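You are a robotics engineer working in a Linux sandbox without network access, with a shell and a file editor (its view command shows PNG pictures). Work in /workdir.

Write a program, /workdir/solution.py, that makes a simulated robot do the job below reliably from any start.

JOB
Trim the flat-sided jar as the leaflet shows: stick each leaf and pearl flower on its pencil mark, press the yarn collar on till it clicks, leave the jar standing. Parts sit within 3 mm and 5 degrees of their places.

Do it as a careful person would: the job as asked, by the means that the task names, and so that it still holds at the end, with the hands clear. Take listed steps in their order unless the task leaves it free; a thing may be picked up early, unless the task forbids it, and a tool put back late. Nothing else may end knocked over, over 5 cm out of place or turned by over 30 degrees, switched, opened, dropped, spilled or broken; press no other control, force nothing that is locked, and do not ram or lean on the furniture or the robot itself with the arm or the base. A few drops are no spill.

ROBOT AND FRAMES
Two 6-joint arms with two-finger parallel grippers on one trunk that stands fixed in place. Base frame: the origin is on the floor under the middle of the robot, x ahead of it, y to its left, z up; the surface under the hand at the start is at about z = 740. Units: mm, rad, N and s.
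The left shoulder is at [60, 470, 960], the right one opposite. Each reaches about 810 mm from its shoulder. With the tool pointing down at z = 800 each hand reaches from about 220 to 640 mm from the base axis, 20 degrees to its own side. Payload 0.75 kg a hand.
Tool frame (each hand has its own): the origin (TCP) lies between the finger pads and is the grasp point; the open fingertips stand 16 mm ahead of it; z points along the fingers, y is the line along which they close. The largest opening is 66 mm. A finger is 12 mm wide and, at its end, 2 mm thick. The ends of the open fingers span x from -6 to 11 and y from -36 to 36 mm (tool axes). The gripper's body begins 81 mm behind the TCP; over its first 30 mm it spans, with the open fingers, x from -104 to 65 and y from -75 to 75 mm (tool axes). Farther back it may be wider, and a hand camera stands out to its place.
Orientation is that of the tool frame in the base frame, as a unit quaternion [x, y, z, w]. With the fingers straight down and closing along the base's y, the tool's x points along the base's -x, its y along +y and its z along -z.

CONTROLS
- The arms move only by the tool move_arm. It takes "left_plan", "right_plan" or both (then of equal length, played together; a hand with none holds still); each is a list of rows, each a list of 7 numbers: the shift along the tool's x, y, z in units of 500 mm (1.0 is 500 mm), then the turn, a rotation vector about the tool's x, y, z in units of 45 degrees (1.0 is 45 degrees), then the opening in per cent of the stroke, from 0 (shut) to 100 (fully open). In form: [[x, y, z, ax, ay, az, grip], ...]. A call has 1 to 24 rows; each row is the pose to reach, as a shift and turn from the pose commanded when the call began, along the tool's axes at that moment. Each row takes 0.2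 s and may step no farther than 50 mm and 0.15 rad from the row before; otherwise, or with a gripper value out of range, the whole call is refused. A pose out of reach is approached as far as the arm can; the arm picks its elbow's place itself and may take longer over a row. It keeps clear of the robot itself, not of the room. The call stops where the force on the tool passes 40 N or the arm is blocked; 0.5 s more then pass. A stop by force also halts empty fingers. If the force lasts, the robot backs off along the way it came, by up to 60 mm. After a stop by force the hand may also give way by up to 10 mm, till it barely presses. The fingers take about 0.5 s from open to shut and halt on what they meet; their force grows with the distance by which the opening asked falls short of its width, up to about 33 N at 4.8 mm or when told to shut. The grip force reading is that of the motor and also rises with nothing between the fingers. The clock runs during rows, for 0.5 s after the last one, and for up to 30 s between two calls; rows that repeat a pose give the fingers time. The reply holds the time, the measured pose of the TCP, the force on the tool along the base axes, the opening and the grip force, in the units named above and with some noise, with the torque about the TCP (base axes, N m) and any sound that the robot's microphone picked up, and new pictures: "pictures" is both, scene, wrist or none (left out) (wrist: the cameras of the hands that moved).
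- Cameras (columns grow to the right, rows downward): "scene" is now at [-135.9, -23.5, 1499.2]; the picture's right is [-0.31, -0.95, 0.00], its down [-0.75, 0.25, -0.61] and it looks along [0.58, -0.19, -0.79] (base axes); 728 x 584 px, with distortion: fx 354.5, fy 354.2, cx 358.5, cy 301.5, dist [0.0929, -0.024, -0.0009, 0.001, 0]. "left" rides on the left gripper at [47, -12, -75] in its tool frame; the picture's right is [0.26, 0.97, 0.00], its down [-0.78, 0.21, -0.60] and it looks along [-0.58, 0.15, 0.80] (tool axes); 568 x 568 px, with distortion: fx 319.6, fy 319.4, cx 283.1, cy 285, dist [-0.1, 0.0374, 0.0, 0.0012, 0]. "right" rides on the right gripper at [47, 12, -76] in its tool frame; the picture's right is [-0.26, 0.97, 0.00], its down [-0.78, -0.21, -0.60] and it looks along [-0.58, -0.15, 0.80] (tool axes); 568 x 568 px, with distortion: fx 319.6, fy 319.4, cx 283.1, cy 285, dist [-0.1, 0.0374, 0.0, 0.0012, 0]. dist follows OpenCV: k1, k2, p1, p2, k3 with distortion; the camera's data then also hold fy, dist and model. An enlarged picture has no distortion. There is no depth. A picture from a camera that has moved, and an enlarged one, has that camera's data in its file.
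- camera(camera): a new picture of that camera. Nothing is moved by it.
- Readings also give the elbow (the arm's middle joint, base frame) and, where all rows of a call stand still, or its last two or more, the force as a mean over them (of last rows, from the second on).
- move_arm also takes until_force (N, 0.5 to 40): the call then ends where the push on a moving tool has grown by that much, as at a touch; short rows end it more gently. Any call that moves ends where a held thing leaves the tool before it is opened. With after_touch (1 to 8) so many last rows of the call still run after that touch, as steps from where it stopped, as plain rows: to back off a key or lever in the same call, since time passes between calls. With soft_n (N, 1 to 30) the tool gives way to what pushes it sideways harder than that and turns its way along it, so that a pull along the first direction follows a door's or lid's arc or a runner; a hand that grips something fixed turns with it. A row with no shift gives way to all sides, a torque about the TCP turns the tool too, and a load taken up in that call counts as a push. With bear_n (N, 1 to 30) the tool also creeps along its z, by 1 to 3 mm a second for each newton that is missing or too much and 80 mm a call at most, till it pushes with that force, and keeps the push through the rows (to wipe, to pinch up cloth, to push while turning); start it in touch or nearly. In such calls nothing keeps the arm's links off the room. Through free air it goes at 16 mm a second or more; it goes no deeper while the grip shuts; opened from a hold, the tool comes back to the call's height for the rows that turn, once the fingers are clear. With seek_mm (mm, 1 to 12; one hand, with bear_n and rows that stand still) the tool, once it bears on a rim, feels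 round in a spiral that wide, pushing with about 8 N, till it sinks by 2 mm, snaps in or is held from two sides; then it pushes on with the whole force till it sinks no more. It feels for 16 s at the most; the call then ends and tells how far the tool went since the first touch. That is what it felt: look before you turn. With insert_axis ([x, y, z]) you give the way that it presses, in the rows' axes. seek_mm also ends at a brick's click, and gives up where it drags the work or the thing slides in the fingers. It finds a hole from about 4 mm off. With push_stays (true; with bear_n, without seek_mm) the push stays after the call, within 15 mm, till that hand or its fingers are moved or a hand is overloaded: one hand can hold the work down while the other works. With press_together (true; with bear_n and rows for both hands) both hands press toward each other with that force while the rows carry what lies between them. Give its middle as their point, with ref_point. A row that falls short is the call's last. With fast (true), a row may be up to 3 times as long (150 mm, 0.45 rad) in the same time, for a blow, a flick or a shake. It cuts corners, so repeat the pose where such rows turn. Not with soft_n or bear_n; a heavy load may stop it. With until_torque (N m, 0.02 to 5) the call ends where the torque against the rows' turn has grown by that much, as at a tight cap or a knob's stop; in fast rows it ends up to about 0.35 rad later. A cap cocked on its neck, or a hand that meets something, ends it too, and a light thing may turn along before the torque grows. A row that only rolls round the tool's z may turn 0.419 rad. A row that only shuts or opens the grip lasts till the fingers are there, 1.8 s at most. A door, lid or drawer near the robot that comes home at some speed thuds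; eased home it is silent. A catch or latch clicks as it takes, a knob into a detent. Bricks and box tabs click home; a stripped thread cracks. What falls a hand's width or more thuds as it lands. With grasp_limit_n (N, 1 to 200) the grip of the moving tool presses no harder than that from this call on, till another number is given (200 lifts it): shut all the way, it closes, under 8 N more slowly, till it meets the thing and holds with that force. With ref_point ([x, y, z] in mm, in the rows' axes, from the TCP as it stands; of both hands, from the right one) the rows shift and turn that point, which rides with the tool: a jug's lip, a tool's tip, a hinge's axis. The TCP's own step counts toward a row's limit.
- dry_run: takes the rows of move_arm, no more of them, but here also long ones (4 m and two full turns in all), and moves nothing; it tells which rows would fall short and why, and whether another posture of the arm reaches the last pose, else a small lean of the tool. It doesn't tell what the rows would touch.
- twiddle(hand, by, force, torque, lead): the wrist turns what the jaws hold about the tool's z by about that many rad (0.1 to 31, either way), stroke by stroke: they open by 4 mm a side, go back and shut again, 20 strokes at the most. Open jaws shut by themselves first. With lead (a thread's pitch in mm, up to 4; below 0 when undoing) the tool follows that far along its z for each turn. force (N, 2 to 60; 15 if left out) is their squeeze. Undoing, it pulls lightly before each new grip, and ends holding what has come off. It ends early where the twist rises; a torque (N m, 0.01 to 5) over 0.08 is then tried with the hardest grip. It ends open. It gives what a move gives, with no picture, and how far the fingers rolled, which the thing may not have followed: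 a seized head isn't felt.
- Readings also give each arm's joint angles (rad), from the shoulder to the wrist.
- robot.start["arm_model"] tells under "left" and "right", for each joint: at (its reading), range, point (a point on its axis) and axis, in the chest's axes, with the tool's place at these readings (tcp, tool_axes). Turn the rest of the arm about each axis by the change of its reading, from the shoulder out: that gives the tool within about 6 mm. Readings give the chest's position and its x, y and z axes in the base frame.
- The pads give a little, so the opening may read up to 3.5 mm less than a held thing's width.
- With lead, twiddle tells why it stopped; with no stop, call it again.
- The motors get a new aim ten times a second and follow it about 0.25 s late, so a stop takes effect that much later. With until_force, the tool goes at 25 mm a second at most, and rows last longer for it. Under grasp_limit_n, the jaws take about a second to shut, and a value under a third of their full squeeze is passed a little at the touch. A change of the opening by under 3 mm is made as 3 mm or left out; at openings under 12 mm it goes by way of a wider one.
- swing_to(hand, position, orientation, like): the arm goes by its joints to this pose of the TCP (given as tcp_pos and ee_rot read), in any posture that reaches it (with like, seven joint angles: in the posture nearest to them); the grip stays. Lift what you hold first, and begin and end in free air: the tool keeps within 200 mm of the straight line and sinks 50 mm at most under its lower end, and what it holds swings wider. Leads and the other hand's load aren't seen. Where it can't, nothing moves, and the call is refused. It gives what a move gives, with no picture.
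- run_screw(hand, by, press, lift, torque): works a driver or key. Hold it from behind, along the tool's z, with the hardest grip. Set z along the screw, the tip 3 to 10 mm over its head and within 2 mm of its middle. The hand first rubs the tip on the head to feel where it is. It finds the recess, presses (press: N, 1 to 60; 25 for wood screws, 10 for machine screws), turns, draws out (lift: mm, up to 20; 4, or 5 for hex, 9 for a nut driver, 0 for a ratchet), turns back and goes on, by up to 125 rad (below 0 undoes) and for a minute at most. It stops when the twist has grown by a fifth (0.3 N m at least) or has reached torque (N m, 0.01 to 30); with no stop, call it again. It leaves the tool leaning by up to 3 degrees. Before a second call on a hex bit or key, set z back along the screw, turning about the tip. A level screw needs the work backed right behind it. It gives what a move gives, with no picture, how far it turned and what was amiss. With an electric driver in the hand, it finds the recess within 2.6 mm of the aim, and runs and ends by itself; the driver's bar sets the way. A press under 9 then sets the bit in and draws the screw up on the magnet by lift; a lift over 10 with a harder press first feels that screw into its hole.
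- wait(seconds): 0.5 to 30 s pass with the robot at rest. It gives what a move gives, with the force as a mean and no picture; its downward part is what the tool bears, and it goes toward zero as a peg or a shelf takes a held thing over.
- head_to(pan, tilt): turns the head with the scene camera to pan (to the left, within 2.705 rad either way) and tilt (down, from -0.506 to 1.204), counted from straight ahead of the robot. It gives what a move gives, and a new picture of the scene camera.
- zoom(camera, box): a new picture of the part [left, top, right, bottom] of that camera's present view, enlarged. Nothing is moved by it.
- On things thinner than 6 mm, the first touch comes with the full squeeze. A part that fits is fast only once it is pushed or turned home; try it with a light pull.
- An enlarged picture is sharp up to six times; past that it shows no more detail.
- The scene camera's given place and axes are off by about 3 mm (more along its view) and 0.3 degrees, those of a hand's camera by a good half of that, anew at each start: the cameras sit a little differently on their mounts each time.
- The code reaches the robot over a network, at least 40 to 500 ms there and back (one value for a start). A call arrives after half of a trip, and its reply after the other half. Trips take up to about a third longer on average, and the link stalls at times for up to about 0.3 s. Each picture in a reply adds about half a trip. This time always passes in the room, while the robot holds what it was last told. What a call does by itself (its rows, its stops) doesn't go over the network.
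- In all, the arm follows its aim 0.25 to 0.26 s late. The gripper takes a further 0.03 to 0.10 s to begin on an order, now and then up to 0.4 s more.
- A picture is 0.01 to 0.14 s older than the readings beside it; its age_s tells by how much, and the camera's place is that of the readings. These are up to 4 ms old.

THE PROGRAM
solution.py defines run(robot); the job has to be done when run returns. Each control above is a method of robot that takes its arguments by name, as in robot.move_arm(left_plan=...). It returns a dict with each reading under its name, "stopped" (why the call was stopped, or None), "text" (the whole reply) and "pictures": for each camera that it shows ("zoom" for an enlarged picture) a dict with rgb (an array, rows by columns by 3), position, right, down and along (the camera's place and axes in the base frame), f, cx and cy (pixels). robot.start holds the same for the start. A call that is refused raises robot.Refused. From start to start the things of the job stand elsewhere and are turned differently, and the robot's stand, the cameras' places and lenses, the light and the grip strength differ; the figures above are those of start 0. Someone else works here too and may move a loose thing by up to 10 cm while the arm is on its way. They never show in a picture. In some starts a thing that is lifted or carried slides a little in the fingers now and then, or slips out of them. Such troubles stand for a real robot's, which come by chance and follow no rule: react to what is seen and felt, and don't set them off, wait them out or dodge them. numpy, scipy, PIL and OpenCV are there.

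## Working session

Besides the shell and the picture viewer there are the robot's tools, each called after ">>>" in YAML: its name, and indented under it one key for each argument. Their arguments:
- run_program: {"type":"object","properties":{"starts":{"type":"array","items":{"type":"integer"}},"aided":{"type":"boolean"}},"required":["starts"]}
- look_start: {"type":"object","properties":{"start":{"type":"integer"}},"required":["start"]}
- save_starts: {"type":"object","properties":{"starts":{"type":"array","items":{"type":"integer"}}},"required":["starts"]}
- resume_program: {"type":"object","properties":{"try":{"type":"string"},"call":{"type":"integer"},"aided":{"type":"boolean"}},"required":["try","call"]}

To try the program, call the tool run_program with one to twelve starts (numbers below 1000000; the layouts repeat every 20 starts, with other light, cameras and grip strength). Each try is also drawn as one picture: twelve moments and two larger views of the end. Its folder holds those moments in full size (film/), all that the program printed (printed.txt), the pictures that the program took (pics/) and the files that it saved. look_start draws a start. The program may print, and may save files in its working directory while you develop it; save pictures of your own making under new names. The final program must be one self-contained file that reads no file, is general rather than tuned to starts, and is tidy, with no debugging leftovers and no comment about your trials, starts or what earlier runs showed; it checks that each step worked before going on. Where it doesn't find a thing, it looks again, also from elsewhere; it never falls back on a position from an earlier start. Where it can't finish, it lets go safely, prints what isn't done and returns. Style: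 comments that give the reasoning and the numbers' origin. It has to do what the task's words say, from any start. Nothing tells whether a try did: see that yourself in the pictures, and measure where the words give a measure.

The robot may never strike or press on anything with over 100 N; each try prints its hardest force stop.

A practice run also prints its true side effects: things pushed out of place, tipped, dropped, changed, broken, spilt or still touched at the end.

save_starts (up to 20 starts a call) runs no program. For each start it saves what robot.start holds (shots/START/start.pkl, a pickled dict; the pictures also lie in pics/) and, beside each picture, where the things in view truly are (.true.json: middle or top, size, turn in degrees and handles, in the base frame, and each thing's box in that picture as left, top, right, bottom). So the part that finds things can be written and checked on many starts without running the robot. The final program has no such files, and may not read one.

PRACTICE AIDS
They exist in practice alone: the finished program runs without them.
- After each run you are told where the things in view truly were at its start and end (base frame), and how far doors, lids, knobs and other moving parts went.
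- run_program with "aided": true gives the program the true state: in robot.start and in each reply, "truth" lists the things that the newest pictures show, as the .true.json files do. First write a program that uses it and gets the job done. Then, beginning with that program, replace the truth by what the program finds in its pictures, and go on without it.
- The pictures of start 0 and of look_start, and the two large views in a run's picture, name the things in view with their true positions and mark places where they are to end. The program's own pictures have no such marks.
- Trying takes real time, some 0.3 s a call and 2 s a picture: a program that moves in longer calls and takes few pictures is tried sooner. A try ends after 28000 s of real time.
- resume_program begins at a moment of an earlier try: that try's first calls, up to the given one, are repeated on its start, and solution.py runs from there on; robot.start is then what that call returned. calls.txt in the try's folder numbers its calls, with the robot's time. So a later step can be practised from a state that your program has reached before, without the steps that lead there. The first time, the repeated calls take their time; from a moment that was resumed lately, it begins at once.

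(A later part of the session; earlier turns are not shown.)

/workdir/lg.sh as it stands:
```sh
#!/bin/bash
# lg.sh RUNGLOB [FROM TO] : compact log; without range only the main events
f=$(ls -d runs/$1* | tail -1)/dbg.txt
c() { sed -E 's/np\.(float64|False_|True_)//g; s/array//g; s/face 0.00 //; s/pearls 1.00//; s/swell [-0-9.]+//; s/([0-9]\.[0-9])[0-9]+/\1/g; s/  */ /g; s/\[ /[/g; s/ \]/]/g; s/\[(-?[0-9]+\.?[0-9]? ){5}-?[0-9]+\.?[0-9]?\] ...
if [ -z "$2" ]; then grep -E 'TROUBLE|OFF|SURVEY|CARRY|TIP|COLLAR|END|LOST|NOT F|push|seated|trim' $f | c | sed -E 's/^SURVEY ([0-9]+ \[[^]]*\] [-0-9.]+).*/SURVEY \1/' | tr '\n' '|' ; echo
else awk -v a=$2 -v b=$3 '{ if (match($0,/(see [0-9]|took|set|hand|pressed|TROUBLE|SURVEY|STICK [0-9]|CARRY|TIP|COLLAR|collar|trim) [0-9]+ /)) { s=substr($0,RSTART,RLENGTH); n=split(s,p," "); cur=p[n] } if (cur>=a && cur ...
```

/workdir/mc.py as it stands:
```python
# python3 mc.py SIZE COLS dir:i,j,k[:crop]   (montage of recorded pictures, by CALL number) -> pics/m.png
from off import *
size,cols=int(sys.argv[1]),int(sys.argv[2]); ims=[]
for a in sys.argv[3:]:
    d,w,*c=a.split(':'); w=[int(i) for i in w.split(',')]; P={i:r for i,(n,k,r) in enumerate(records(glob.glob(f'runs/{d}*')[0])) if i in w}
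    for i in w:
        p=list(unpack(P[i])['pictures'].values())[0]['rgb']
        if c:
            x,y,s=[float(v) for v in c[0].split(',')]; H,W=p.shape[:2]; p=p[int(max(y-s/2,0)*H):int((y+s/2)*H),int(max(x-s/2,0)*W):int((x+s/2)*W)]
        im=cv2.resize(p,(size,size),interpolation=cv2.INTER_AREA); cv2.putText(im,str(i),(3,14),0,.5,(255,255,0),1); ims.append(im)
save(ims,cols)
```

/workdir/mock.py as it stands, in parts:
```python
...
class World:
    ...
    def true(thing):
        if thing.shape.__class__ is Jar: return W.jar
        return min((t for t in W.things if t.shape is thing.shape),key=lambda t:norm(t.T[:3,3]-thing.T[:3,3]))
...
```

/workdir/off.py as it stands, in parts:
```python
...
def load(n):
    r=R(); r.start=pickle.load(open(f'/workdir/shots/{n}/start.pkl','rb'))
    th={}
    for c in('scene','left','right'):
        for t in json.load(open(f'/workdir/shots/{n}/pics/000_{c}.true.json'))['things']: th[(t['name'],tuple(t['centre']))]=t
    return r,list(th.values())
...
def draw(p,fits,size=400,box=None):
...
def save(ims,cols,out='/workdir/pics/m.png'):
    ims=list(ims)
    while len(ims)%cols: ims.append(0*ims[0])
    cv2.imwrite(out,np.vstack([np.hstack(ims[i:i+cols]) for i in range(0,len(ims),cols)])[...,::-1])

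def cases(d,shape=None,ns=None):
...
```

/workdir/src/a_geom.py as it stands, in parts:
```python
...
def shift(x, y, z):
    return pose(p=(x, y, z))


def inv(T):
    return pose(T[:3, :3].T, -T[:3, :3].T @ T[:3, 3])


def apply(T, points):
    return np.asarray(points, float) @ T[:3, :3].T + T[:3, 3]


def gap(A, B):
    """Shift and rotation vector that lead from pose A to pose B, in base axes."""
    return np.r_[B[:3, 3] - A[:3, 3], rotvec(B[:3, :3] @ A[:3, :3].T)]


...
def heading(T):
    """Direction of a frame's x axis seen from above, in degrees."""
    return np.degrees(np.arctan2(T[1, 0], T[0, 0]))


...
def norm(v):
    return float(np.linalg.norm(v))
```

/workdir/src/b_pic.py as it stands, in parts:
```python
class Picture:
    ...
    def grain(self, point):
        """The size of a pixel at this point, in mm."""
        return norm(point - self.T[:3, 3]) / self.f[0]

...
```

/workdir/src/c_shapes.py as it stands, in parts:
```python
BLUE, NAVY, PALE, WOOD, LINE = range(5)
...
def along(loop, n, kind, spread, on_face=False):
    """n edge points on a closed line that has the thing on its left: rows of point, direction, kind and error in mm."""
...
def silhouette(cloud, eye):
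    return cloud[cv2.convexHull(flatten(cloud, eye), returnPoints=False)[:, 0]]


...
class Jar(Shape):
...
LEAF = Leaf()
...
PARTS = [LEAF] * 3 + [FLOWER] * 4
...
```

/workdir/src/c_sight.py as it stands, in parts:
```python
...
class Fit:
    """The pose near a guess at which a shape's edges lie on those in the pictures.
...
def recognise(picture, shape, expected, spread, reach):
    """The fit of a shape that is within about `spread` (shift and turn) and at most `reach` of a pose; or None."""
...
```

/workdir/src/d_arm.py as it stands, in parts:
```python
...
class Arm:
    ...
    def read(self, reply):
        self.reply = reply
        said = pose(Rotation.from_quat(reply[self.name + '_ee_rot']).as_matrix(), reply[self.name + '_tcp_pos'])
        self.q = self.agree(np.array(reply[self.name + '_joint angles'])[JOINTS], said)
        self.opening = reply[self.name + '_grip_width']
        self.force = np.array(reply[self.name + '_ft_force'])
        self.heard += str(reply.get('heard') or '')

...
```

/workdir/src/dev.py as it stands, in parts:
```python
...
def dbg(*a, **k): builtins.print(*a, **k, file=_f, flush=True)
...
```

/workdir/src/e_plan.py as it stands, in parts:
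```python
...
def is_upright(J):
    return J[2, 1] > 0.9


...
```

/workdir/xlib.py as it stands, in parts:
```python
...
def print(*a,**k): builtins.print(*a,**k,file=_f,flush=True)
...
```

```bash
cd /workdir && cat > t.py <<'E'
from off import *
for run in ['023_start21','023_start22','023_start23','023_start24']:
    for c,p,sh in cases(run,'JAR'):
        f=recognise(p,sh,c['expected'],c['spread'],c['reach'])
        d=norm(c['expected'][:3,3]-p.T[:3,3])
        print(run[-2:],c['n'],'up' if is_upright(c['expected']) else 'ly','reach %.0f'%c['reach'],'grain %.2f'%p.grain(c['expected'][:3,3]),len(sh.stuck),f and ('%.2f %.2f'%(f.share,f.face),gap(c['expected']@shift(*sh.middle),f.T@shift(*sh.middle))[:3].round(1).tolist()))
E
python3 t.py | awk '{printf "%s |", $0} NR%2==0 {print ""}'
```

```text
21 18 up reach 50 grain 0.40 0 ('0.88 1.00', [-3.1, 33.4, 10.9]) |21 20 up reach 16 grain 0.30 0 ('0.90 1.00', [-0.0, -1.8, 3.0]) |
21 22 up reach 13 grain 0.33 0 ('0.97 1.00', [1.1, 0.1, 0.9]) |21 24 up reach 10 grain 0.31 0 ('0.76 1.00', [-0.5, 0.3, -0.3]) |
21 27 up reach 11 grain 0.30 0 ('0.89 0.00', [1.2, 0.6, 0.6]) |21 37 up reach 29 grain 0.35 0 ('0.90 1.00', [-0.7, -1.1, -0.2]) |
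21 40 up reach 10 grain 0.55 0 ('0.91 1.00', [-0.3, -0.4, -1.0]) |21 50 ly reach 50 grain 0.41 0 ('0.91 1.00', [4.5, -1.1, -2.0]) |
21 52 ly reach 14 grain 0.32 0 ('0.90 1.00', [0.1, 1.2, 0.1]) |21 54 ly reach 12 grain 0.32 0 ('0.86 1.00', [-1.0, 0.6, -0.5]) |
21 56 ly reach 11 grain 0.32 0 ('0.91 1.00', [0.3, -0.6, 0.3]) |21 65 ly reach 10 grain 0.22 0 ('0.97 1.00', [0.0, -0.2, 0.5]) |
21 70 ly reach 10 grain 0.19 0 ('0.93 1.00', [0.3, -0.2, -0.1]) |21 76 ly reach 10 grain 0.19 0 ('0.94 1.00', [-0.1, -0.1, -0.1]) |
21 85 ly reach 10 grain 0.23 1 ('0.98 1.00', [-0.1, -0.2, 0.2]) |21 90 ly reach 10 grain 0.19 1 ('0.97 1.00', [0.0, -0.0, -0.2]) |
21 95 ly reach 10 grain 0.22 1 ('0.86 1.00', [-0.6, -0.6, -0.0]) |21 99 ly reach 9 grain 0.19 1 ('0.95 1.00', [-0.5, -0.1, -0.3]) |
21 105 ly reach 9 grain 0.19 1 ('0.98 1.00', [-0.4, -0.2, -0.1]) |21 114 ly reach 9 grain 0.23 2 ('0.94 0.98', [-0.3, -0.5, -0.5]) |
21 119 ly reach 9 grain 0.19 2 ('0.89 0.97', [-0.1, -0.1, -0.3]) |21 134 ly reach 32 grain 0.36 2 ('0.88 0.88', [4.8, 2.2, -0.1]) |
21 146 ly reach 10 grain 0.23 2 ('0.83 0.84', [2.5, -5.3, -0.5]) |21 151 ly reach 10 grain 0.18 2 ('0.76 0.75', [0.8, -1.2, -0.3]) |
21 156 ly reach 10 grain 0.23 2 ('0.81 0.72', [0.6, -0.8, -0.2]) |21 160 ly reach 10 grain 0.19 2 ('0.89 0.93', [0.6, -1.7, -0.7]) |
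21 167 ly reach 10 grain 0.18 2 ('0.91 0.71', [0.8, -1.7, 0.6]) |21 170 ly reach 50 grain 0.33 3 ('0.94 0.94', [-3.4, 0.9, 0.4]) |
21 180 ly reach 10 grain 0.16 3 ('1.00 0.98', [-0.3, 0.4, -0.7]) |21 185 ly reach 10 grain 0.15 3 ('1.00 0.97', [-0.1, 0.3, -0.5]) |
21 192 ly reach 10 grain 0.15 3 ('1.00 0.97', [-0.3, -0.2, -0.4]) |21 202 ly reach 9 grain 0.16 4 ('1.00 0.94', [-0.2, -0.2, -0.1]) |
21 206 ly reach 9 grain 0.14 4 ('1.00 0.92', [-0.3, -0.2, -0.1]) |21 212 ly reach 9 grain 0.14 4 ('1.00 0.96', [0.0, -0.1, -0.1]) |
21 222 ly reach 9 grain 0.16 5 ('1.00 1.00', [-0.2, -0.3, -0.1]) |21 226 ly reach 9 grain 0.14 5 ('1.00 1.00', [-0.2, -0.3, 0.4]) |
21 232 ly reach 9 grain 0.15 5 ('1.00 1.00', [-0.3, -0.4, 0.2]) |21 241 ly reach 9 grain 0.16 6 ('1.00 1.00', [-0.2, -0.4, 1.0]) |
21 245 ly reach 9 grain 0.14 6 ('1.00 1.00', [0.2, -0.6, 1.4]) |21 250 ly reach 9 grain 0.16 6 ('1.00 1.00', [-0.4, -1.4, 1.1]) |
21 255 ly reach 9 grain 0.14 6 ('1.00 1.00', [-0.9, -1.9, 1.2]) |21 261 ly reach 9 grain 0.14 6 ('1.00 1.00', [-1.0, -2.0, 1.2]) |
21 264 ly reach 9 grain 0.55 7 ('0.71 0.72', [-1.3, -1.5, -0.8]) |21 274 ly reach 32 grain 0.29 7 ('0.93 0.87', [3.1, -0.4, 1.2]) |
21 277 ly reach 11 grain 0.55 7 ('0.72 0.75', [1.1, 2.0, -0.7]) |21 287 up reach 24 grain 0.36 7 ('0.68 0.65', [-2.3, 3.5, 2.7]) |
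21 289 up reach 11 grain 0.40 7 None |21 295 up reach 32 grain 0.37 7 ('0.68 0.64', [2.7, -0.0, 2.4]) |
21 297 up reach 11 grain 0.40 7 None |21 303 up reach 32 grain 0.36 7 ('0.71 0.64', [2.5, -0.0, 2.0]) |
21 305 up reach 11 grain 0.40 7 None |21 311 up reach 32 grain 0.37 7 ('0.68 0.64', [2.6, -0.3, 2.2]) |
21 313 up reach 11 grain 0.40 7 None |22 18 up reach 50 grain 0.40 0 ('0.76 1.00', [11.9, 0.6, 2.7]) |
22 20 up reach 16 grain 0.30 0 ('0.96 1.00', [-0.2, 1.0, 0.3]) |22 22 up reach 13 grain 0.33 0 ('0.99 1.00', [1.1, 2.0, 1.7]) |
22 24 up reach 10 grain 0.31 0 ('0.78 1.00', [-0.2, -0.2, -0.7]) |22 27 up reach 11 grain 0.31 0 ('0.92 0.00', [0.2, 1.3, 1.1]) |
22 38 up reach 29 grain 0.35 0 ('0.90 1.00', [-0.7, 1.4, 1.5]) |22 41 up reach 11 grain 0.56 0 ('0.93 1.00', [0.6, -1.4, 0.2]) |
22 53 ly reach 50 grain 0.40 0 ('0.89 1.00', [-3.7, 0.6, -2.1]) |22 55 ly reach 14 grain 0.32 0 ('0.90 1.00', [-1.6, -2.1, 0.5]) |
22 57 ly reach 12 grain 0.32 0 ('0.85 1.00', [-2.2, -0.4, -0.6]) |22 59 ly reach 11 grain 0.30 0 ('0.88 1.00', [-0.1, -0.2, 0.0]) |
22 70 ly reach 10 grain 0.21 0 ('0.97 1.00', [0.1, -0.9, 0.2]) |22 75 ly reach 10 grain 0.19 0 ('0.93 1.00', [-0.4, 0.1, -0.2]) |
22 82 ly reach 10 grain 0.18 0 ('0.95 1.00', [-0.7, 0.6, -0.2]) |22 92 ly reach 10 grain 0.22 1 ('0.90 1.00', [-0.7, 0.5, 0.2]) |
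22 99 ly reach 10 grain 0.19 1 ('0.88 1.00', [-0.3, 0.5, -0.1]) |22 105 ly reach 10 grain 0.19 1 ('0.88 1.00', [-0.7, 0.7, 0.1]) |
22 114 ly reach 10 grain 0.23 2 ('0.88 0.98', [-0.1, 0.5, -0.2]) |22 118 ly reach 10 grain 0.18 2 ('0.94 1.00', [-0.1, 0.5, 0.1]) |
22 124 ly reach 9 grain 0.22 2 ('0.86 1.00', [0.4, -1.9, 0.1]) |22 131 ly reach 9 grain 0.18 2 ('0.91 1.00', [0.3, -1.5, 0.2]) |
22 137 ly reach 9 grain 0.18 2 ('0.88 0.96', [0.2, -1.8, 0.1]) |22 140 ly reach 26 grain 0.29 3 ('0.95 0.99', [-4.5, -1.5, -1.6]) |
22 150 ly reach 11 grain 0.16 3 ('1.00 0.97', [1.0, -0.6, -1.7]) |22 157 ly reach 10 grain 0.14 3 ('1.00 0.98', [0.2, -0.8, -1.6]) |
22 162 ly reach 10 grain 0.15 3 ('1.00 0.98', [-0.1, -0.3, -1.1]) |22 169 ly reach 10 grain 0.15 3 ('1.00 0.98', [2.1, 2.0, -0.8]) |
22 175 ly reach 10 grain 0.16 3 ('1.00 0.97', [-1.1, -1.3, -0.6]) |22 179 ly reach 10 grain 0.14 3 ('1.00 0.98', [-0.5, -0.5, -0.4]) |
22 185 ly reach 10 grain 0.15 3 ('1.00 1.00', [-0.4, -0.4, -0.6]) |22 197 ly reach 10 grain 0.19 4 ('1.00 0.96', [-1.1, 0.8, -0.5]) |
22 201 ly reach 10 grain 0.17 4 ('1.00 0.95', [-0.9, 0.8, -0.4]) |22 206 ly reach 10 grain 0.19 4 ('1.00 0.96', [-1.1, -0.6, -0.1]) |
22 213 ly reach 9 grain 0.17 4 ('1.00 0.97', [-2.7, -2.5, -0.1]) |22 219 ly reach 10 grain 0.17 4 ('1.00 0.96', [0.1, -0.3, -0.1]) |
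22 231 ly reach 10 grain 0.18 5 ('1.00 1.00', [0.0, -0.1, 0.3]) |22 235 ly reach 10 grain 0.15 5 ('1.00 0.98', [-0.4, -0.4, 0.6]) |
22 242 ly reach 10 grain 0.16 5 ('1.00 1.00', [-0.4, -0.5, 0.5]) |22 253 ly reach 10 grain 0.16 6 ('1.00 0.98', [0.6, -1.0, 0.7]) |
22 257 ly reach 10 grain 0.14 6 None |22 266 ly reach 32 grain 0.30 6 ('0.93 0.72', [13.6, 3.5, 1.0]) |
22 275 ly reach 11 grain 0.16 6 ('0.96 1.00', [1.8, 1.1, 0.8]) |22 280 ly reach 10 grain 0.14 6 ('0.50 1.00', [0.3, 0.7, 0.1]) |
22 286 ly reach 10 grain 0.14 6 ('0.88 0.30', [-1.7, 2.9, -0.7]) |22 289 ly reach 10 grain 0.57 7 ('0.83 1.00', [0.8, -1.2, -1.5]) |
22 299 up reach 24 grain 0.36 7 ('0.96 0.88', [5.4, -4.7, 1.7]) |22 302 up reach 10 grain 0.30 7 ('0.96 0.00', [-0.7, 0.1, 0.7]) |
22 314 up reach 24 grain 0.38 7 ('0.94 0.00', [-4.1, 1.0, 1.1]) |22 316 up reach 11 grain 0.31 7 ('0.94 0.00', [0.0, -0.4, 2.9]) |
22 335 up reach 32 grain 0.36 7 ('0.99 0.88', [14.3, 5.1, 1.2]) |22 338 up reach 32 grain 0.40 7 ('0.92 0.00', [11.1, 8.2, 1.2]) |
22 340 up reach 11 grain 0.31 7 ('0.94 0.00', [0.3, 0.0, 2.7]) |22 352 up reach 10 grain 0.52 7 ('1.00 0.00', [-0.6, -1.0, 0.0]) |
23 18 up reach 50 grain 0.40 0 ('0.96 1.00', [7.0, -0.5, 3.7]) |23 20 up reach 16 grain 0.30 0 ('0.92 1.00', [-1.1, 0.7, -1.7]) |
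23 22 up reach 14 grain 0.33 0 ('0.99 1.00', [-0.1, 1.2, 0.4]) |23 24 up reach 10 grain 0.31 0 ('0.97 1.00', [0.1, -0.3, 0.0]) |
23 27 up reach 11 grain 0.31 0 ('0.95 0.00', [0.2, 0.6, 0.9]) |23 38 up reach 29 grain 0.35 0 ('0.90 1.00', [-3.0, -1.1, -0.1]) |
23 41 up reach 10 grain 0.56 0 ('0.82 1.00', [-0.5, -0.2, -0.3]) |23 53 ly reach 50 grain 0.39 0 ('0.91 1.00', [-10.5, 0.1, 0.7]) |
23 55 ly reach 14 grain 0.32 0 ('0.89 1.00', [1.2, 0.5, -0.2]) |23 57 ly reach 12 grain 0.31 0 ('0.89 1.00', [1.0, 0.1, 0.1]) |
23 59 ly reach 11 grain 0.30 0 ('0.88 1.00', [-0.1, 0.4, 0.0]) |23 70 ly reach 10 grain 0.22 0 ('0.91 1.00', [0.0, -0.2, 0.3]) |
23 74 ly reach 10 grain 0.19 0 ('0.93 1.00', [-0.0, 0.2, -0.1]) |23 80 ly reach 10 grain 0.18 0 ('0.92 1.00', [-0.1, 0.1, -0.1]) |
23 90 ly reach 10 grain 0.21 1 ('0.85 1.00', [-0.3, -0.1, 0.1]) |23 95 ly reach 10 grain 0.18 1 ('0.86 1.00', [-0.3, 0.1, 0.2]) |
23 102 ly reach 10 grain 0.18 1 ('0.88 1.00', [-0.6, 0.7, 0.1]) |23 111 ly reach 10 grain 0.22 2 ('0.84 0.98', [-0.7, 0.6, -0.0]) |
23 115 ly reach 9 grain 0.18 2 ('0.89 1.00', [-0.3, 0.9, -0.2]) |23 122 ly reach 9 grain 0.18 2 ('0.91 0.96', [-0.6, 0.8, -0.2]) |
23 125 ly reach 26 grain 0.29 3 ('0.97 0.99', [-3.7, -0.4, -0.0]) |23 135 ly reach 11 grain 0.17 3 ('1.00 0.99', [0.1, -0.2, -0.7]) |
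23 141 ly reach 10 grain 0.15 3 ('1.00 1.00', [0.0, -0.2, -0.7]) |23 147 ly reach 10 grain 0.16 3 ('1.00 0.98', [-0.2, -0.2, -0.7]) |
23 151 ly reach 10 grain 0.14 3 ('1.00 0.99', [-0.3, -0.4, -0.5]) |23 157 ly reach 9 grain 0.14 3 ('1.00 1.00', [-0.2, -0.3, -0.5]) |
23 167 ly reach 9 grain 0.16 4 ('1.00 0.94', [0.1, -0.1, -0.1]) |23 171 ly reach 9 grain 0.14 4 ('1.00 1.00', [0.2, -0.0, -0.3]) |
23 176 ly reach 9 grain 0.16 4 ('1.00 0.95', [-0.5, -0.3, -0.2]) |23 180 ly reach 9 grain 0.14 4 ('1.00 1.00', [-0.6, -0.4, -0.1]) |
23 186 ly reach 9 grain 0.14 4 ('1.00 0.98', [-0.4, -0.3, -0.1]) |23 197 ly reach 9 grain 0.17 5 ('1.00 1.00', [-0.4, -0.7, -0.1]) |
23 202 ly reach 9 grain 0.14 5 ('1.00 1.00', [-0.4, -0.5, 0.3]) |23 209 ly reach 9 grain 0.16 5 None |
23 225 ly reach 32 grain 0.30 5 ('0.97 0.98', [8.8, 3.6, 0.3]) |23 235 ly reach 10 grain 0.17 5 ('1.00 1.00', [0.3, 0.1, -0.2]) |
23 240 ly reach 10 grain 0.15 5 ('1.00 1.00', [0.3, -0.2, 0.2]) |23 245 ly reach 10 grain 0.16 5 ('1.00 1.00', [0.1, -0.3, -0.2]) |
23 250 ly reach 10 grain 0.15 5 ('1.00 1.00', [0.2, -0.7, 0.3]) |23 257 ly reach 9 grain 0.15 5 ('1.00 1.00', [0.0, -0.5, 0.3]) |
23 272 ly reach 32 grain 0.30 6 ('0.97 0.95', [9.8, 2.8, 0.6]) |24 18 up reach 50 grain 0.40 0 ('0.96 1.00', [9.8, 6.2, 8.1]) |
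24 20 up reach 16 grain 0.30 0 ('0.91 1.00', [-1.4, 0.5, -3.6]) |24 22 up reach 14 grain 0.33 0 ('0.96 1.00', [0.4, 1.1, 0.2]) |
24 24 up reach 10 grain 0.30 0 ('0.97 1.00', [0.4, 0.1, 0.0]) |24 27 up reach 11 grain 0.31 0 ('0.92 0.00', [0.6, 0.7, 0.7]) |
24 38 up reach 29 grain 0.34 0 ('0.95 1.00', [-2.1, -1.2, -0.5]) |24 41 up reach 11 grain 0.54 0 ('0.98 1.00', [-0.2, -0.5, -0.1]) |
24 53 ly reach 50 grain 0.40 0 ('0.95 1.00', [-13.0, 2.7, -0.4]) |24 55 ly reach 14 grain 0.32 0 ('0.92 1.00', [1.3, 1.2, -0.5]) |
24 57 ly reach 12 grain 0.32 0 ('0.92 1.00', [0.9, -0.1, 0.6]) |24 59 ly reach 11 grain 0.31 0 ('0.96 1.00', [0.1, -0.4, -0.3]) |
24 69 ly reach 10 grain 0.21 0 ('1.00 1.00', [0.2, -0.1, 0.1]) |24 74 ly reach 10 grain 0.19 0 ('1.00 1.00', [0.0, -0.2, 0.0]) |
24 80 ly reach 10 grain 0.19 0 ('1.00 1.00', [0.1, 0.1, -0.1]) |24 92 ly reach 10 grain 0.23 1 ('0.89 1.00', [-0.1, -0.3, 0.1]) |
24 97 ly reach 10 grain 0.19 1 ('0.90 1.00', [-0.1, 0.0, -0.1]) |24 102 ly reach 10 grain 0.23 1 ('0.89 1.00', [-0.1, -0.3, 0.1]) |
24 108 ly reach 10 grain 0.19 1 ('0.90 1.00', [-0.2, 0.0, 0.2]) |24 114 ly reach 9 grain 0.19 1 ('0.89 1.00', [-0.1, 0.2, 0.0]) |
24 124 ly reach 9 grain 0.23 2 ('0.91 1.00', [-0.1, -0.0, 0.1]) |24 130 ly reach 9 grain 0.19 2 ('0.89 0.97', [0.1, 0.4, -0.2]) |
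24 136 ly reach 9 grain 0.18 2 ('0.90 0.96', [-0.5, 1.2, -0.1]) |24 139 ly reach 26 grain 0.29 3 ('1.00 0.99', [-3.5, 0.5, -0.5]) |
24 149 ly reach 11 grain 0.17 3 ('1.00 0.96', [-0.6, -0.3, -1.1]) |24 153 ly reach 10 grain 0.14 3 ('1.00 0.99', [-0.4, -0.5, -1.0]) |
24 158 ly reach 10 grain 0.16 3 ('1.00 0.96', [-1.4, -1.2, -0.9]) |24 162 ly reach 10 grain 0.14 3 ('1.00 0.98', [-0.8, -0.9, -0.7]) |
24 169 ly reach 10 grain 0.15 3 ('1.00 1.00', [-0.6, -0.6, -0.5]) |24 179 ly reach 9 grain 0.16 4 ('1.00 0.95', [-0.4, -0.3, -0.2]) |
24 183 ly reach 9 grain 0.14 4 ('1.00 0.98', [-0.2, -0.2, -0.5]) |24 190 ly reach 9 grain 0.15 4 ('1.00 0.95', [-1.5, -2.1, -0.1]) |
24 196 ly reach 10 grain 0.14 4 ('1.00 1.00', [-0.4, -0.2, -0.3]) |24 202 ly reach 10 grain 0.14 4 ('1.00 1.00', [-0.2, -0.2, -0.1]) |
24 213 ly reach 10 grain 0.17 5 ('0.97 1.00', [-0.3, -0.6, 0.1]) |24 219 ly reach 10 grain 0.15 5 ('1.00 1.00', [-0.0, -0.5, 0.5]) |
24 224 ly reach 9 grain 0.17 5 ('1.00 0.98', [-0.7, -1.0, -0.1]) |24 228 ly reach 9 grain 0.15 5 ('1.00 1.00', [-0.2, -0.6, 0.3]) |
24 235 ly reach 9 grain 0.15 5 ('1.00 1.00', [0.1, -0.7, 0.4]) |24 244 ly reach 9 grain 0.16 6 ('1.00 1.00', [0.1, -0.8, 1.0]) |
24 250 ly reach 9 grain 0.14 6 ('0.96 1.00', [0.2, -0.7, 1.5]) |24 256 ly reach 9 grain 0.14 6 ('0.96 1.00', [0.1, -0.8, 1.3]) |
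24 259 ly reach 9 grain 0.56 7 ('0.85 1.00', [-0.3, 0.0, -1.1]) |24 269 up reach 24 grain 0.37 7 ('0.95 0.94', [3.8, -7.7, 1.2]) |
24 272 up reach 11 grain 0.30 7 ('0.90 0.00', [-0.4, -0.1, 0.6]) |24 284 up reach 24 grain 0.38 7 ('0.86 0.00', [-1.5, -1.2, 2.1]) |
24 286 up reach 11 grain 0.31 7 ('0.99 0.00', [0.1, 1.2, 2.8]) |24 298 up reach 10 grain 0.55 7 ('1.00 0.00', [0.0, -0.6, -0.5]) |
```

```bash
cd /workdir && cat > t.py <<'E'
from off import *
ims=[]
for run,ns in [('023_start22',(253,257,280,286)),('023_start23',(209,)),('023_start21',(261,))]:
    for c,p,sh in cases(run,'JAR',ns):
        f=Fit([p],sh,c['expected'],2*c['spread']+[2,2,0,0,0,.1])
        ims.append(draw(p,[f],380))
save(ims,3)
E
python3 t.py
```

```text
(no output)
```

View /workdir/pics/m.png

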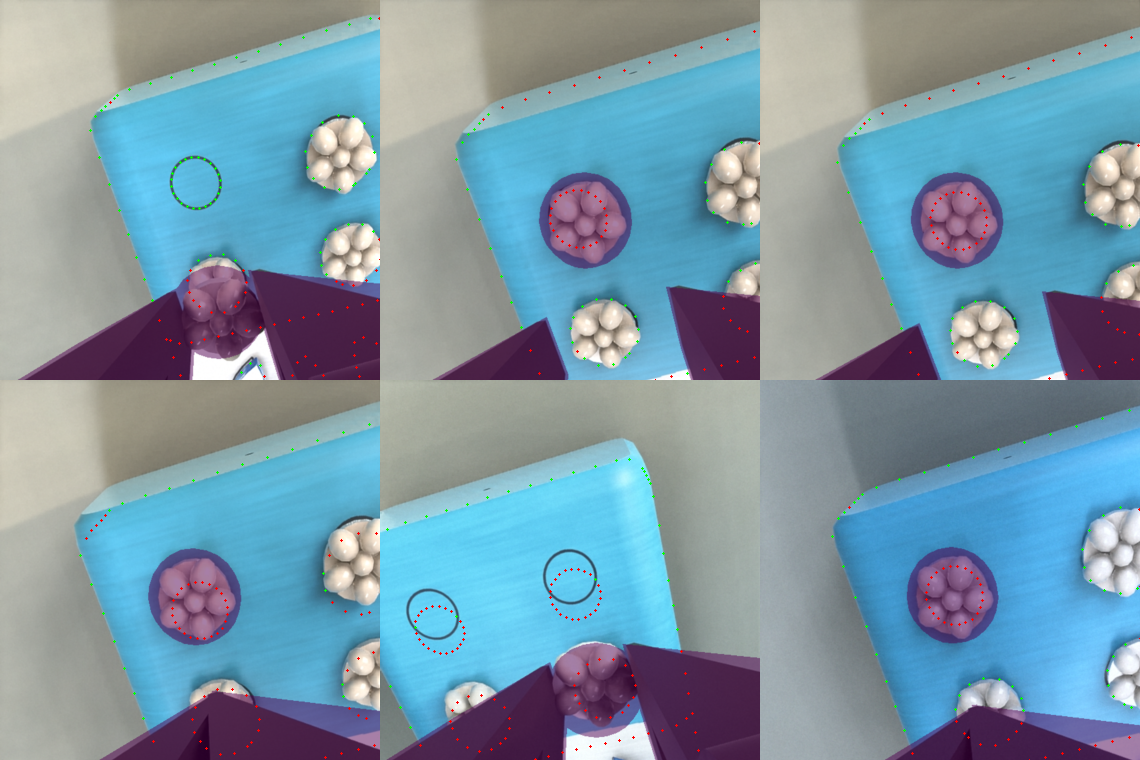

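```bash
cd /workdir && python3 -c "
import json
d=json.load(open('shots/0/pics/000_scene.true.json')); print(d.keys()); 
for t in d['things'][:3]: print(t)
for k in d:
    if k!='things': print(k,d[k])
"; ls runs/023_start24; cat runs/023_start24/printed.txt | tail -30 | cut -c1-220
```

```text
dict_keys(['time_s', 'things'])
{'name': 'flat-sided jar', 'centre': [455.0, -100.0, 804.0], 'size': [76.0, 50.0, 129.0], 'yaw': -90.0, 'tilt': 0, 'foot_top_z': [740.0, 869.0], 'box': [297, 263, 333, 311]}
{'name': 'glitter leaf', 'centre': [326.0, 132.0, 772.0], 'size': [28.0, 11.0, 4.0], 'yaw': -92.0, 'tilt': 0, 'foot_top_z': [770.0, 774.0], 'box': [224, 358, 236, 364]}
{'name': 'glitter leaf', 'centre': [391.0, 130.0, 772.0], 'size': [28.0, 11.0, 4.0], 'yaw': -92.0, 'tilt': 0, 'foot_top_z': [770.0, 774.0], 'box': [221, 335, 235, 340]}
time_s 0.0
calls.txt
dbg.txt
film
film.png
pics
printed.txt
rec.pkl
see.pkl
solution.py
The jar is trimmed.
```

```bash
cd /workdir && cat > t.py <<'E'
from off import *
for run,ns in [('023_start22',(137,140,150,266,299)),('023_start23',(122,125,135,225)),('023_start24',(136,139,149,269))]:
    for c,p,sh in cases(run,'JAR',ns):
        st=dict(sh.stuck); 
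        class J2(Jar):
            def edges(s,eye):
                e=Jar.edges(s,eye); return e[~((e[:,8]>0)&(e[:,6]==NAVY))]
        j=J2(); j.stuck=st
        f=Fit([p],j,c['found'],[1,1,1,.01,.01,.01],(2,1.5,1,.7)); out=[]
        for k in st:
            g=Fit([p],PARTS[k],f.T@st[k],[1,1,.05,.002,.002,.1])
            if g.share>.7 and k<3: o=inv(f.T@st[k])@g.T; d=(inv(f.T)@g.T)[:2,3]-st[k][:2,3]; out.append('%d: %s %.1f sw%.2f'%(k,d.round(1),heading(o),g.swell))
        e=apply(inv(f.T),p.T[:3,3])-[0,80,0]
        print(run[-2:],c['n'],'eye',e.round(),' '.join(out))
E
python3 t.py
```

```text
22 137 eye [ 19.  38. 136.] 0: [0.6 0.3] -3.6 sw0.04 1: [-0.2 -0. ] 0.0 sw-0.10
22 140 eye [-148.  -48.  189.] 0: [-1.2 -1. ] 0.9 sw0.17 1: [-1.2 -0.3] 1.4 sw0.12 2: [-1.6 -1. ] -4.3 sw0.14
22 150 eye [-31. -69. 135.] 
22 266 eye [-161.  -55.  184.] 0: [-1.6  0.8] 7.0 sw-0.00 1: [-1.5  0.3] 4.4 sw0.01 2: [-0.7  0.1] 0.8 sw-0.04
22 299 eye [-13. 118. 169.] 0: [-0.3 -0. ] -0.2 sw0.07 1: [-0.2 -0. ] 0.0 sw0.08 2: [-0.1 -0. ] 0.0 sw-0.01
23 122 eye [ 19.  38. 135.] 0: [0.6 0.4] -4.0 sw0.03 1: [-0.   0.1] -0.4 sw-0.08
23 125 eye [-148.  -51.  189.] 0: [-1.1  0. ] 3.5 sw0.07 1: [-0.8  0.4] 3.1 sw0.02 2: [-1.1 -0.7] -1.8 sw0.00
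23 135 eye [-30. -69. 136.] 
23 225 eye [-157.  -52.  189.] 0: [-1.2  0.6] 6.1 sw-0.01 1: [-0.9  0.4] 3.4 sw0.03 2: [-0.4 -0.3] 0.2 sw-0.11
24 136 eye [ 19.  37. 136.] 0: [0.3 0.5] -3.7 sw0.03 1: [-0.1 -0.1] 0.1 sw-0.06
24 139 eye [-144.  -45.  185.] 0: [-1.1 -0.3] 2.2 sw0.13 1: [-1.1 -0.3] 1.5 sw0.12 2: [-1.2 -0.7] -1.2 sw0.05
24 149 eye [-33. -66. 132.] 
24 269 eye [-12. 120. 166.] 0: [0.1 0. ] -0.0 sw-0.05 1: [0.1 0. ] 0.0 sw0.06 2: [-0.3  0. ] 0.0 sw-0.08
```

```bash
cd /workdir && cat > t.py <<'E'
from off import *
ims=[]
for run,ns in [('023_start22',(118,137,140,299)),('023_start23',(115,122,125)),('023_start24',(130,136,139,269))]:
    for c,p,sh in cases(run,'JAR',ns):
        st=dict(sh.stuck); 
        class J2(Jar):
            def edges(s,eye):
                e=Jar.edges(s,eye); return e[~((e[:,8]>0)&(e[:,6]==NAVY))]
        j=J2(); j.stuck=st
        f=Fit([p],j,c['found'],[1,1,1,.01,.01,.01],(2,1.5,1,.7)); out=[]; p.T=inv(f.T)@p.T; G=[]
        for k in st:
            g=Fit([p],PARTS[k],st[k],[1,1,.05,.002,.002,.1])
            if g.share>.7: o=inv(st[k])@g.T; d=g.T[:2,3]-st[k][:2,3]; out.append('%d: %s %.1f'%(k,d.round(1),heading(o))); G+=[g]*(k<3)
        e=p.T[:3,3]-[0,80,0]
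        print(run[-2:],c['n'],'eye',e.round(),' '.join(out))
        if run[-2:]=='24' or c['n'] in(137,299): ims.append(draw(p,G,400,1.3))
save(ims,3)
E
python3 t.py
```

```text
22 118 eye [ 21.  38. 132.] 0: [0.8 0.2] -4.2 1: [-0.1 -0. ] 0.1
22 137 eye [ 19.  38. 136.] 0: [0.6 0.3] -3.6 1: [-0.2 -0. ] 0.0
22 140 eye [-148.  -48.  189.] 0: [-1.2 -1. ] 0.9 1: [-1.2 -0.3] 1.4 2: [-1.6 -1. ] -4.3
22 299 eye [-13. 118. 169.] 0: [0.2 1.4] -3.0 1: [-0.4  1.3] 1.5 2: [-0.4  1.5] 2.9 3: [-0.3 -0.8] 0.2 4: [ 0.2 -0.3] -0.8 5: [-0.1 -0.3] -0.7 6: [0.1 1.3] 1.3
23 115 eye [ 19.  37. 132.] 0: [0.7 0.4] -3.5 1: [0.1 0. ] -0.2
23 122 eye [ 19.  38. 135.] 0: [0.6 0.4] -4.0 1: [-0.   0.1] -0.4
23 125 eye [-148.  -51.  189.] 0: [-1.1  0. ] 3.5 1: [-0.8  0.4] 3.1 2: [-1.1 -0.7] -1.8
24 130 eye [ 19.  35. 135.] 0: [0.4 0.5] -3.6 1: [-0.  -0.1] 0.2
24 136 eye [ 19.  37. 136.] 0: [0.3 0.5] -3.7 1: [-0.1 -0.1] 0.1
24 139 eye [-144.  -45.  185.] 0: [-1.1 -0.3] 2.2 1: [-1.1 -0.3] 1.5 2: [-1.2 -0.7] -1.2
24 269 eye [-12. 120. 166.] 0: [0.2 1.4] -3.6 1: [-0.2  1.3] 1.4 2: [-0.5  1.5] 3.7 3: [-0.2 -1.1] 0.7 4: [ 0.  -0.6] 2.1 5: [-0. -1.] 0.0 6: [-0.  -0.5] 0.9
```

View /workdir/pics/m.png

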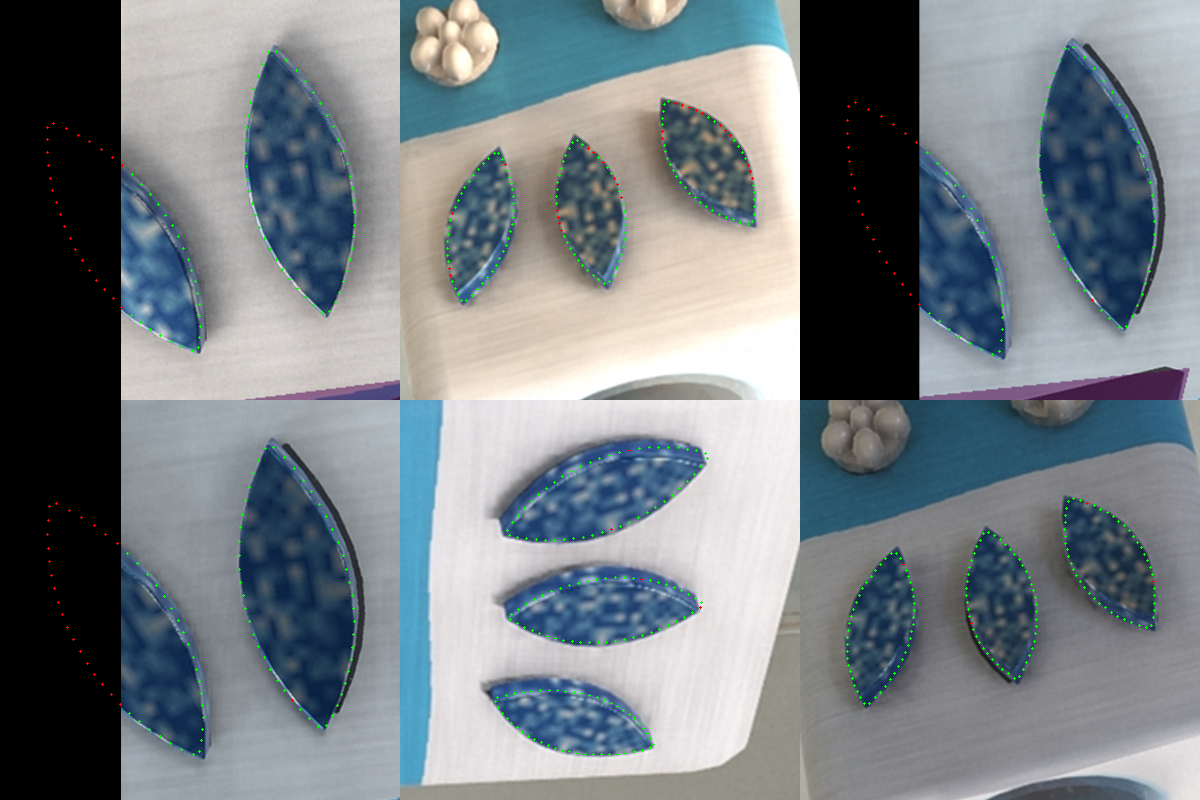

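```bash
cd /workdir && cat > t.py <<'E'
from off import *
ims=[]
class W(Leaf):
    def edges(s,eye): return along(silhouette(s.cloud,eye),48,NAVY,s.spread)
w=W(); PARTS.append(w)
for run,ns in [('023_start24',(61,64,69,74,97)),('023_start22',(64,66,70,75,99)),('023_start21',(58,61,65,70,90)),('023_start23',(61,63,64,70,74,95))]:
    for c,p,sh in cases(run,'LEAF',ns):
        if c['found'] is None: continue
        g=Fit([p],w,c['found'],[1,1,.05,.002,.002,.1]); f=Fit([p],LEAF,c['found'],[1,1,.05,.002,.002,.1]); o=inv(f.T)@g.T
        print(run[-2:],c['n'],apply(inv(g.T),p.T[:3,3]).round(),o[:2,3].round(1),'%.1f'%heading(o),'share %.2f %.2f swell %.2f %.2f'%(f.share,g.share,f.swell,g.swell))
        ims.append(draw(p,[g],240,1.25))
save(ims[:20],5)
E
python3 t.py
```

```text
24 61 [-49. 128. 127.] [0. 0.] -0.0 share 0.96 0.96 swell -0.05 -0.05
24 64 [ 35.  16. 133.] [-0.3 -0.1] -1.1 share 1.00 1.00 swell 0.00 -0.10
24 69 [44. 13. 92.] [-0.6 -0.2] -1.2 share 1.00 1.00 swell -0.04 -0.17
24 74 [ 33.  12. 133.] [-0.3 -0.1] -0.8 share 0.98 0.98 swell -0.09 -0.14
24 97 [ 34.  12. 133.] [-0.3 -0.1] -0.9 share 1.00 1.00 swell -0.06 -0.13
22 64 [ 37.  15. 134.] [-0.4 -0.1] -1.2 share 1.00 1.00 swell -0.00 -0.10
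22 70 [45. 11. 93.] [0.  0.2] 1.0 share 1.00 0.68 swell -0.13 -0.03
22 75 [ 34.  11. 133.] [-0.3 -0.1] -0.8 share 1.00 1.00 swell -0.12 -0.17
22 99 [ 38.  13. 131.] [-0.4 -0.1] -0.9 share 0.98 1.00 swell -0.11 -0.17
21 58 [ 10. 125. 127.] [0. 0.] 0.0 share 0.96 0.96 swell -0.04 -0.04
21 65 [45. 12. 90.] [-0.1  0.1] 0.4 share 1.00 1.00 swell -0.07 -0.08
21 70 [ 33.  10. 130.] [-0.2 -0.1] -1.1 share 0.98 0.98 swell -0.08 -0.12
21 90 [ 33.  13. 132.] [-0.3 -0.1] -0.9 share 1.00 1.00 swell -0.08 -0.15
23 61 [-35. 135. 129.] [0. 0.] -0.0 share 0.96 0.96 swell -0.05 -0.05
23 64 [ 37.  16. 135.] [-0.4 -0.2] -1.3 share 1.00 1.00 swell -0.00 -0.11
23 70 [46. 13. 92.] [-0.6 -0.2] -1.4 share 1.00 1.00 swell -0.08 -0.19
23 74 [ 35.  12. 132.] [-0.3 -0.1] -0.9 share 1.00 1.00 swell -0.11 -0.17
23 95 [ 37.  14. 133.] [-0.3 -0.1] -0.9 share 0.98 1.00 swell -0.10 -0.17
```

View /workdir/pics/m.png

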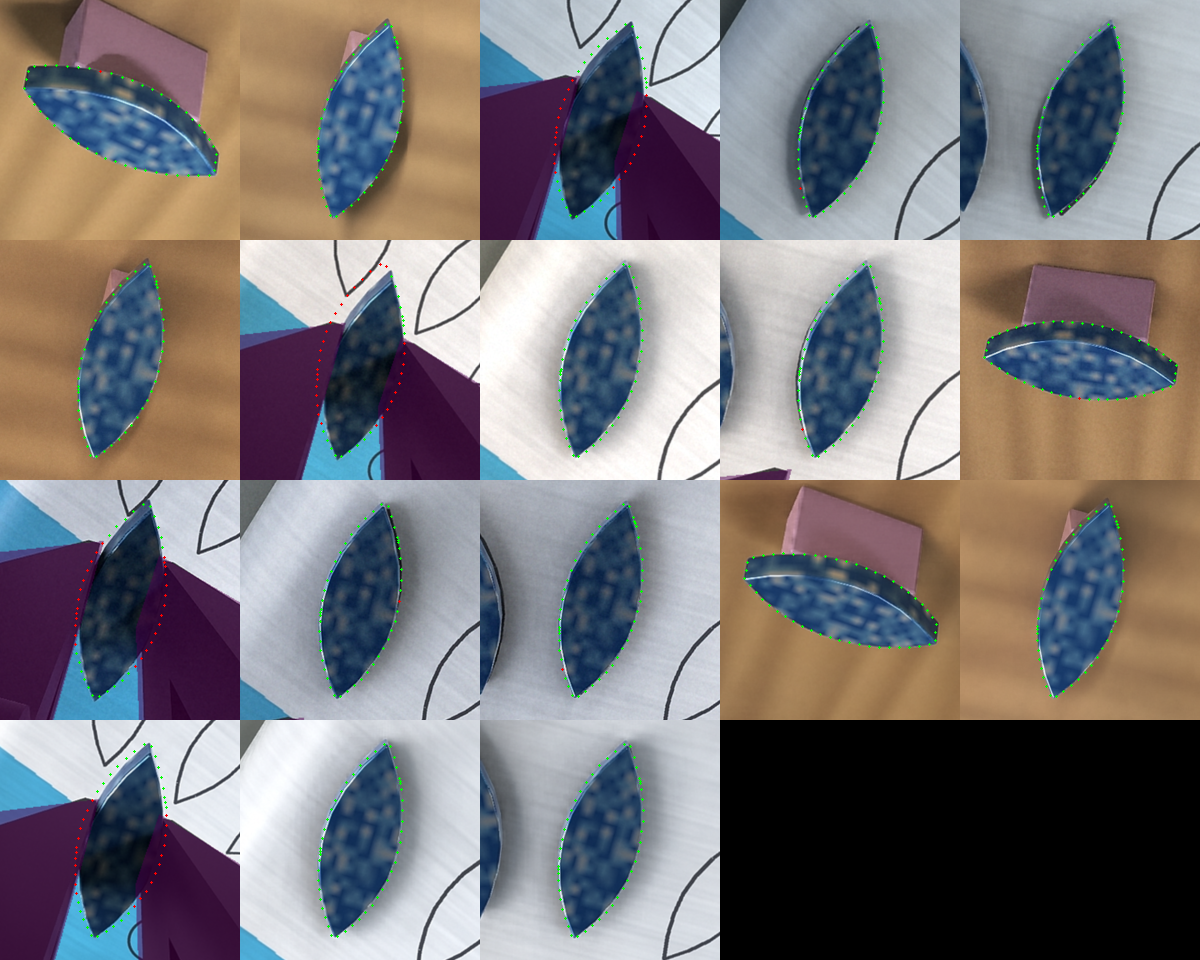

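```bash
cd /workdir && cat > t.py <<'E'
import re,numpy as np,glob
for d in sorted(glob.glob('runs/023*')):
    L=open(d+'/dbg.txt').read().split('\n'); ap=None; state=None; n=0; rows=[]
    for l in L:
        v=lambda s:np.array([float(x) for x in re.findall(r'-?\d+\.?\d*(?:e-?\d+)?',s)])
        if l.startswith('STICK'): n=0
        if 'approach' in l: ap=v(l)[:6]
        if l.startswith('  took'): tk=ap; held=v(l)[2:5]
        if l.startswith('  set'): st=ap; state='set'; n+=1
        if l.startswith(' OFF') and state=='set':
            o=v(l); state=None; k=int(o[0]); a=np.radians(40+[112,90,68,90,90,90,90][k]); R=np.array([[np.cos(a),np.sin(a)],[-np.sin(a),np.cos(a)]])
            rows.append('%d%s %s %.0f'%(k,"'"*(n-1),(o[1:3]-R@st[:2]).round(1),o[4]))
    print(d[-2:],' | '.join(rows))
E
python3 t.py
```

```text
21 0 [0.6 0.7] 1 | 1 [1.4 1. ] 0 | 1' [-0.2  1.2] -0 | 2 [-0.6  1.7] 1 | 2 [-0.1  0.9] -3 | 2' [1.  1.3] -0 | 3 [0.5 1.1] -0 | 4 [0.9 0.6] -1 | 5 [0.4 0.5] -1 | 6 [2.5 0.8] -1 | 6' [-0.7 -0.3] -1
22 0 [0.1 0.5] -0 | 1 [0.5 0.3] 0 | 2 [1.  1.5] -3 | 2' [0.7 0.5] -2 | 3 [2.8 0.3] 1 | 3' [0.4 1.1] 0 | 3'' [ 0.1 -0.1] 0 | 4 [1.8 2.5] 1 | 4' [ 0.3 -1.4] 3 | 5 [ 1.8 -0.1] 0 | 6 [0.3 0.2] -0
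23 0 [ 1.  -0.2] -0 | 1 [0.  0.4] 0 | 2 [0.4 0.3] 1 | 3 [1.2 1.2] -0 | 3' [-0.1  0.7] -1 | 4 [0.4 1.1] -0 | 4' [-0.1  1. ] -0 | 5 [1.8 1.1] -1 | 5 [1.2 0.8] 0 | 5' [0.1 1.3] -0
24 0 [ 0.9 -0.2] -2 | 1 [1.6 0.2] -3 | 1' [0.3 0.4] -0 | 2 [0.7 0.6] 0 | 3 [1.1 0.9] 1 | 3' [-0.1  0.5] 0 | 4 [ 1.7 -0. ] 1 | 4' [-1.3  1.3] -0 | 5 [3.4 0.7] -0 | 5' [0.2 0.9] -0 | 6 [1.  0.3] 1
```

```bash
cd /workdir && cat > t.py <<'E'
import re,numpy as np,glob
v=lambda s:np.array([float(x) for x in re.findall(r'-?\d+\.?\d*(?:e-?\d+)?',s.replace('float64',''))])
for d in sorted(glob.glob('runs/023*')):
    L=open(d+'/dbg.txt').read().split('\n'); state=None
    for l in L:
        if 'approach' in l: ap=v(l)[:6]
        if l.startswith('  took'): ih=None; op=v(l)[1]
        if l.startswith('  in hand'): ih=v(l)[1:7]
        if l.startswith('  set'): st=ap; state='set'
        if l.startswith(' OFF') and state=='set':
            o=v(l); state=None; k=int(o[0]); a=np.radians(40+[112,90,68,90,90,90,90][k]); R=np.array([[np.cos(a),np.sin(a)],[-np.sin(a),np.cos(a)]])
            if k<3 and ih is not None and len(ih): print(d[-2:],k,'res',(o[1:3]-R@st[:2]).round(1),round(o[4]-st[5],1),'hand',(R@ih[:2]).round(1),ih[5],op)
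E
python3 t.py
```

```text
21 0 res [0.6 0.7] 1.1 hand [-1.2 -0.1] 0.43 8.3
21 1 res [1.4 1. ] 0.4 hand [ 1.8 -0.2] 1.85 9.0
21 1 res [-0.2  1.2] -0.2 hand [-0.5  0.3] 1.65 9.0
21 2 res [-0.6  1.7] 0.5 hand [0.1 0. ] 2.07 9.0
21 2 res [-0.1  0.9] -3.2 hand [-2.5  0.9] 0.96 9.0
21 2 res [1.  1.3] -0.1 hand [ 0.9 -0. ] 1.85 9.0
22 0 res [0.1 0.5] -0.2 hand [0.9 0.2] 1.26 8.5
22 1 res [0.5 0.3] 0.1 hand [-0.7 -0.2] 1.98 8.8
22 2 res [1.  1.5] -3.1 hand [-0.7 -0.6] 3.56 9.0
22 2 res [0.7 0.5] -1.3 hand [-2.4 -0.1] 2.29 8.8
23 0 res [ 1.  -0.2] -0.2 hand [1.5 0.3] 1.58 8.9
23 1 res [0.  0.4] 0.5 hand [0.  0.2] 1.83 8.1
23 2 res [0.4 0.3] 0.9 hand [1.3 0.4] 1.94 8.1
24 0 res [ 0.9 -0.2] -2.0 hand [ 0.4 -0. ] 0.24 8.4
24 1 res [1.6 0.2] -2.9 hand [1.3 0.1] -0.94 9.2
24 1 res [0.3 0.4] -0.4 hand [-0.  0.] 1.35 8.4
24 2 res [0.7 0.6] 0.2 hand [ 0.7 -0.1] 1.82 8.8
```

```bash
cd /workdir && W=130 ./lg.sh 023_start21 114 134 | grep -v 'see [01]' ; python3 mc.py 300 4 023_start21:119,134,151,167
```

```text
 in hand 114 (([-0.0, 0.0, 0.0, -0.0, 0. , 2.0]), (1.0))
 approach [-0.8 0.3 -0.9] [0.1 -0.1 -0.0] [-0.4 1.1 5.1]
 approach [-0.5 0.1 -0.0] [0.2 0.0 0.0] [1.1 0.2 1.]
 set 116 [1.1 0.2 1.]
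 OFF 2 [-0.3 2.1 -0.0] 0.5
 approach [0.9 -0.3 3.0] [-0.1 -0.0 0.0] [0.2 1.5 7.3]
 approach [0.3 -0.0 3.4] [0.0 -0.0 0.2] [-2.2 3.5 7.3]
 approach [-0. -0.1 3.4] [-0.0 -0.0 -0.1] [-1.9 4.2 9.4]
 approach [0.4 -0.6 3.3] [-0.1 -0.1 -0.1] [-1.2 1.9 10.5]
 took 125 0.0 [4.1 0. 19.8] [-2.3 2.9 9.2]
 LOST 0.0 125
TROUBLE 125 the left hand has not got what it should hold
 jar? [353.8 -99.1 790.2] [((0.9), (0.8), ), ((0.9), (0.0), )]
 loose? 0 [264.6 102.0 764.5] 0.6 1.0 1.0
 loose? 2 [344.9 -282.4 766.] 0.5 1.0 0.0
 loose? 2 [349.1 -358.0 766.] 0.5 1.0 0.0
 loose? 2 [420.4 -278.1 766.] 0.5 1.0 0.0
 loose? 2 [424.7 -353.8 766.] 0.5 1.0 0.0
 loose? 1 [330.9 -22.3 790.] 0.5 0.9 1.0
SURVEY 132 [350.8 -99.1 790.] 25.3 True [(0, [265.0, 102.0, 765.0]), (2, [345.0, -282.0, 766.0]), (2, [349.0, -358.0, 766.0]), (2,
STICK 2 132 267.6
```

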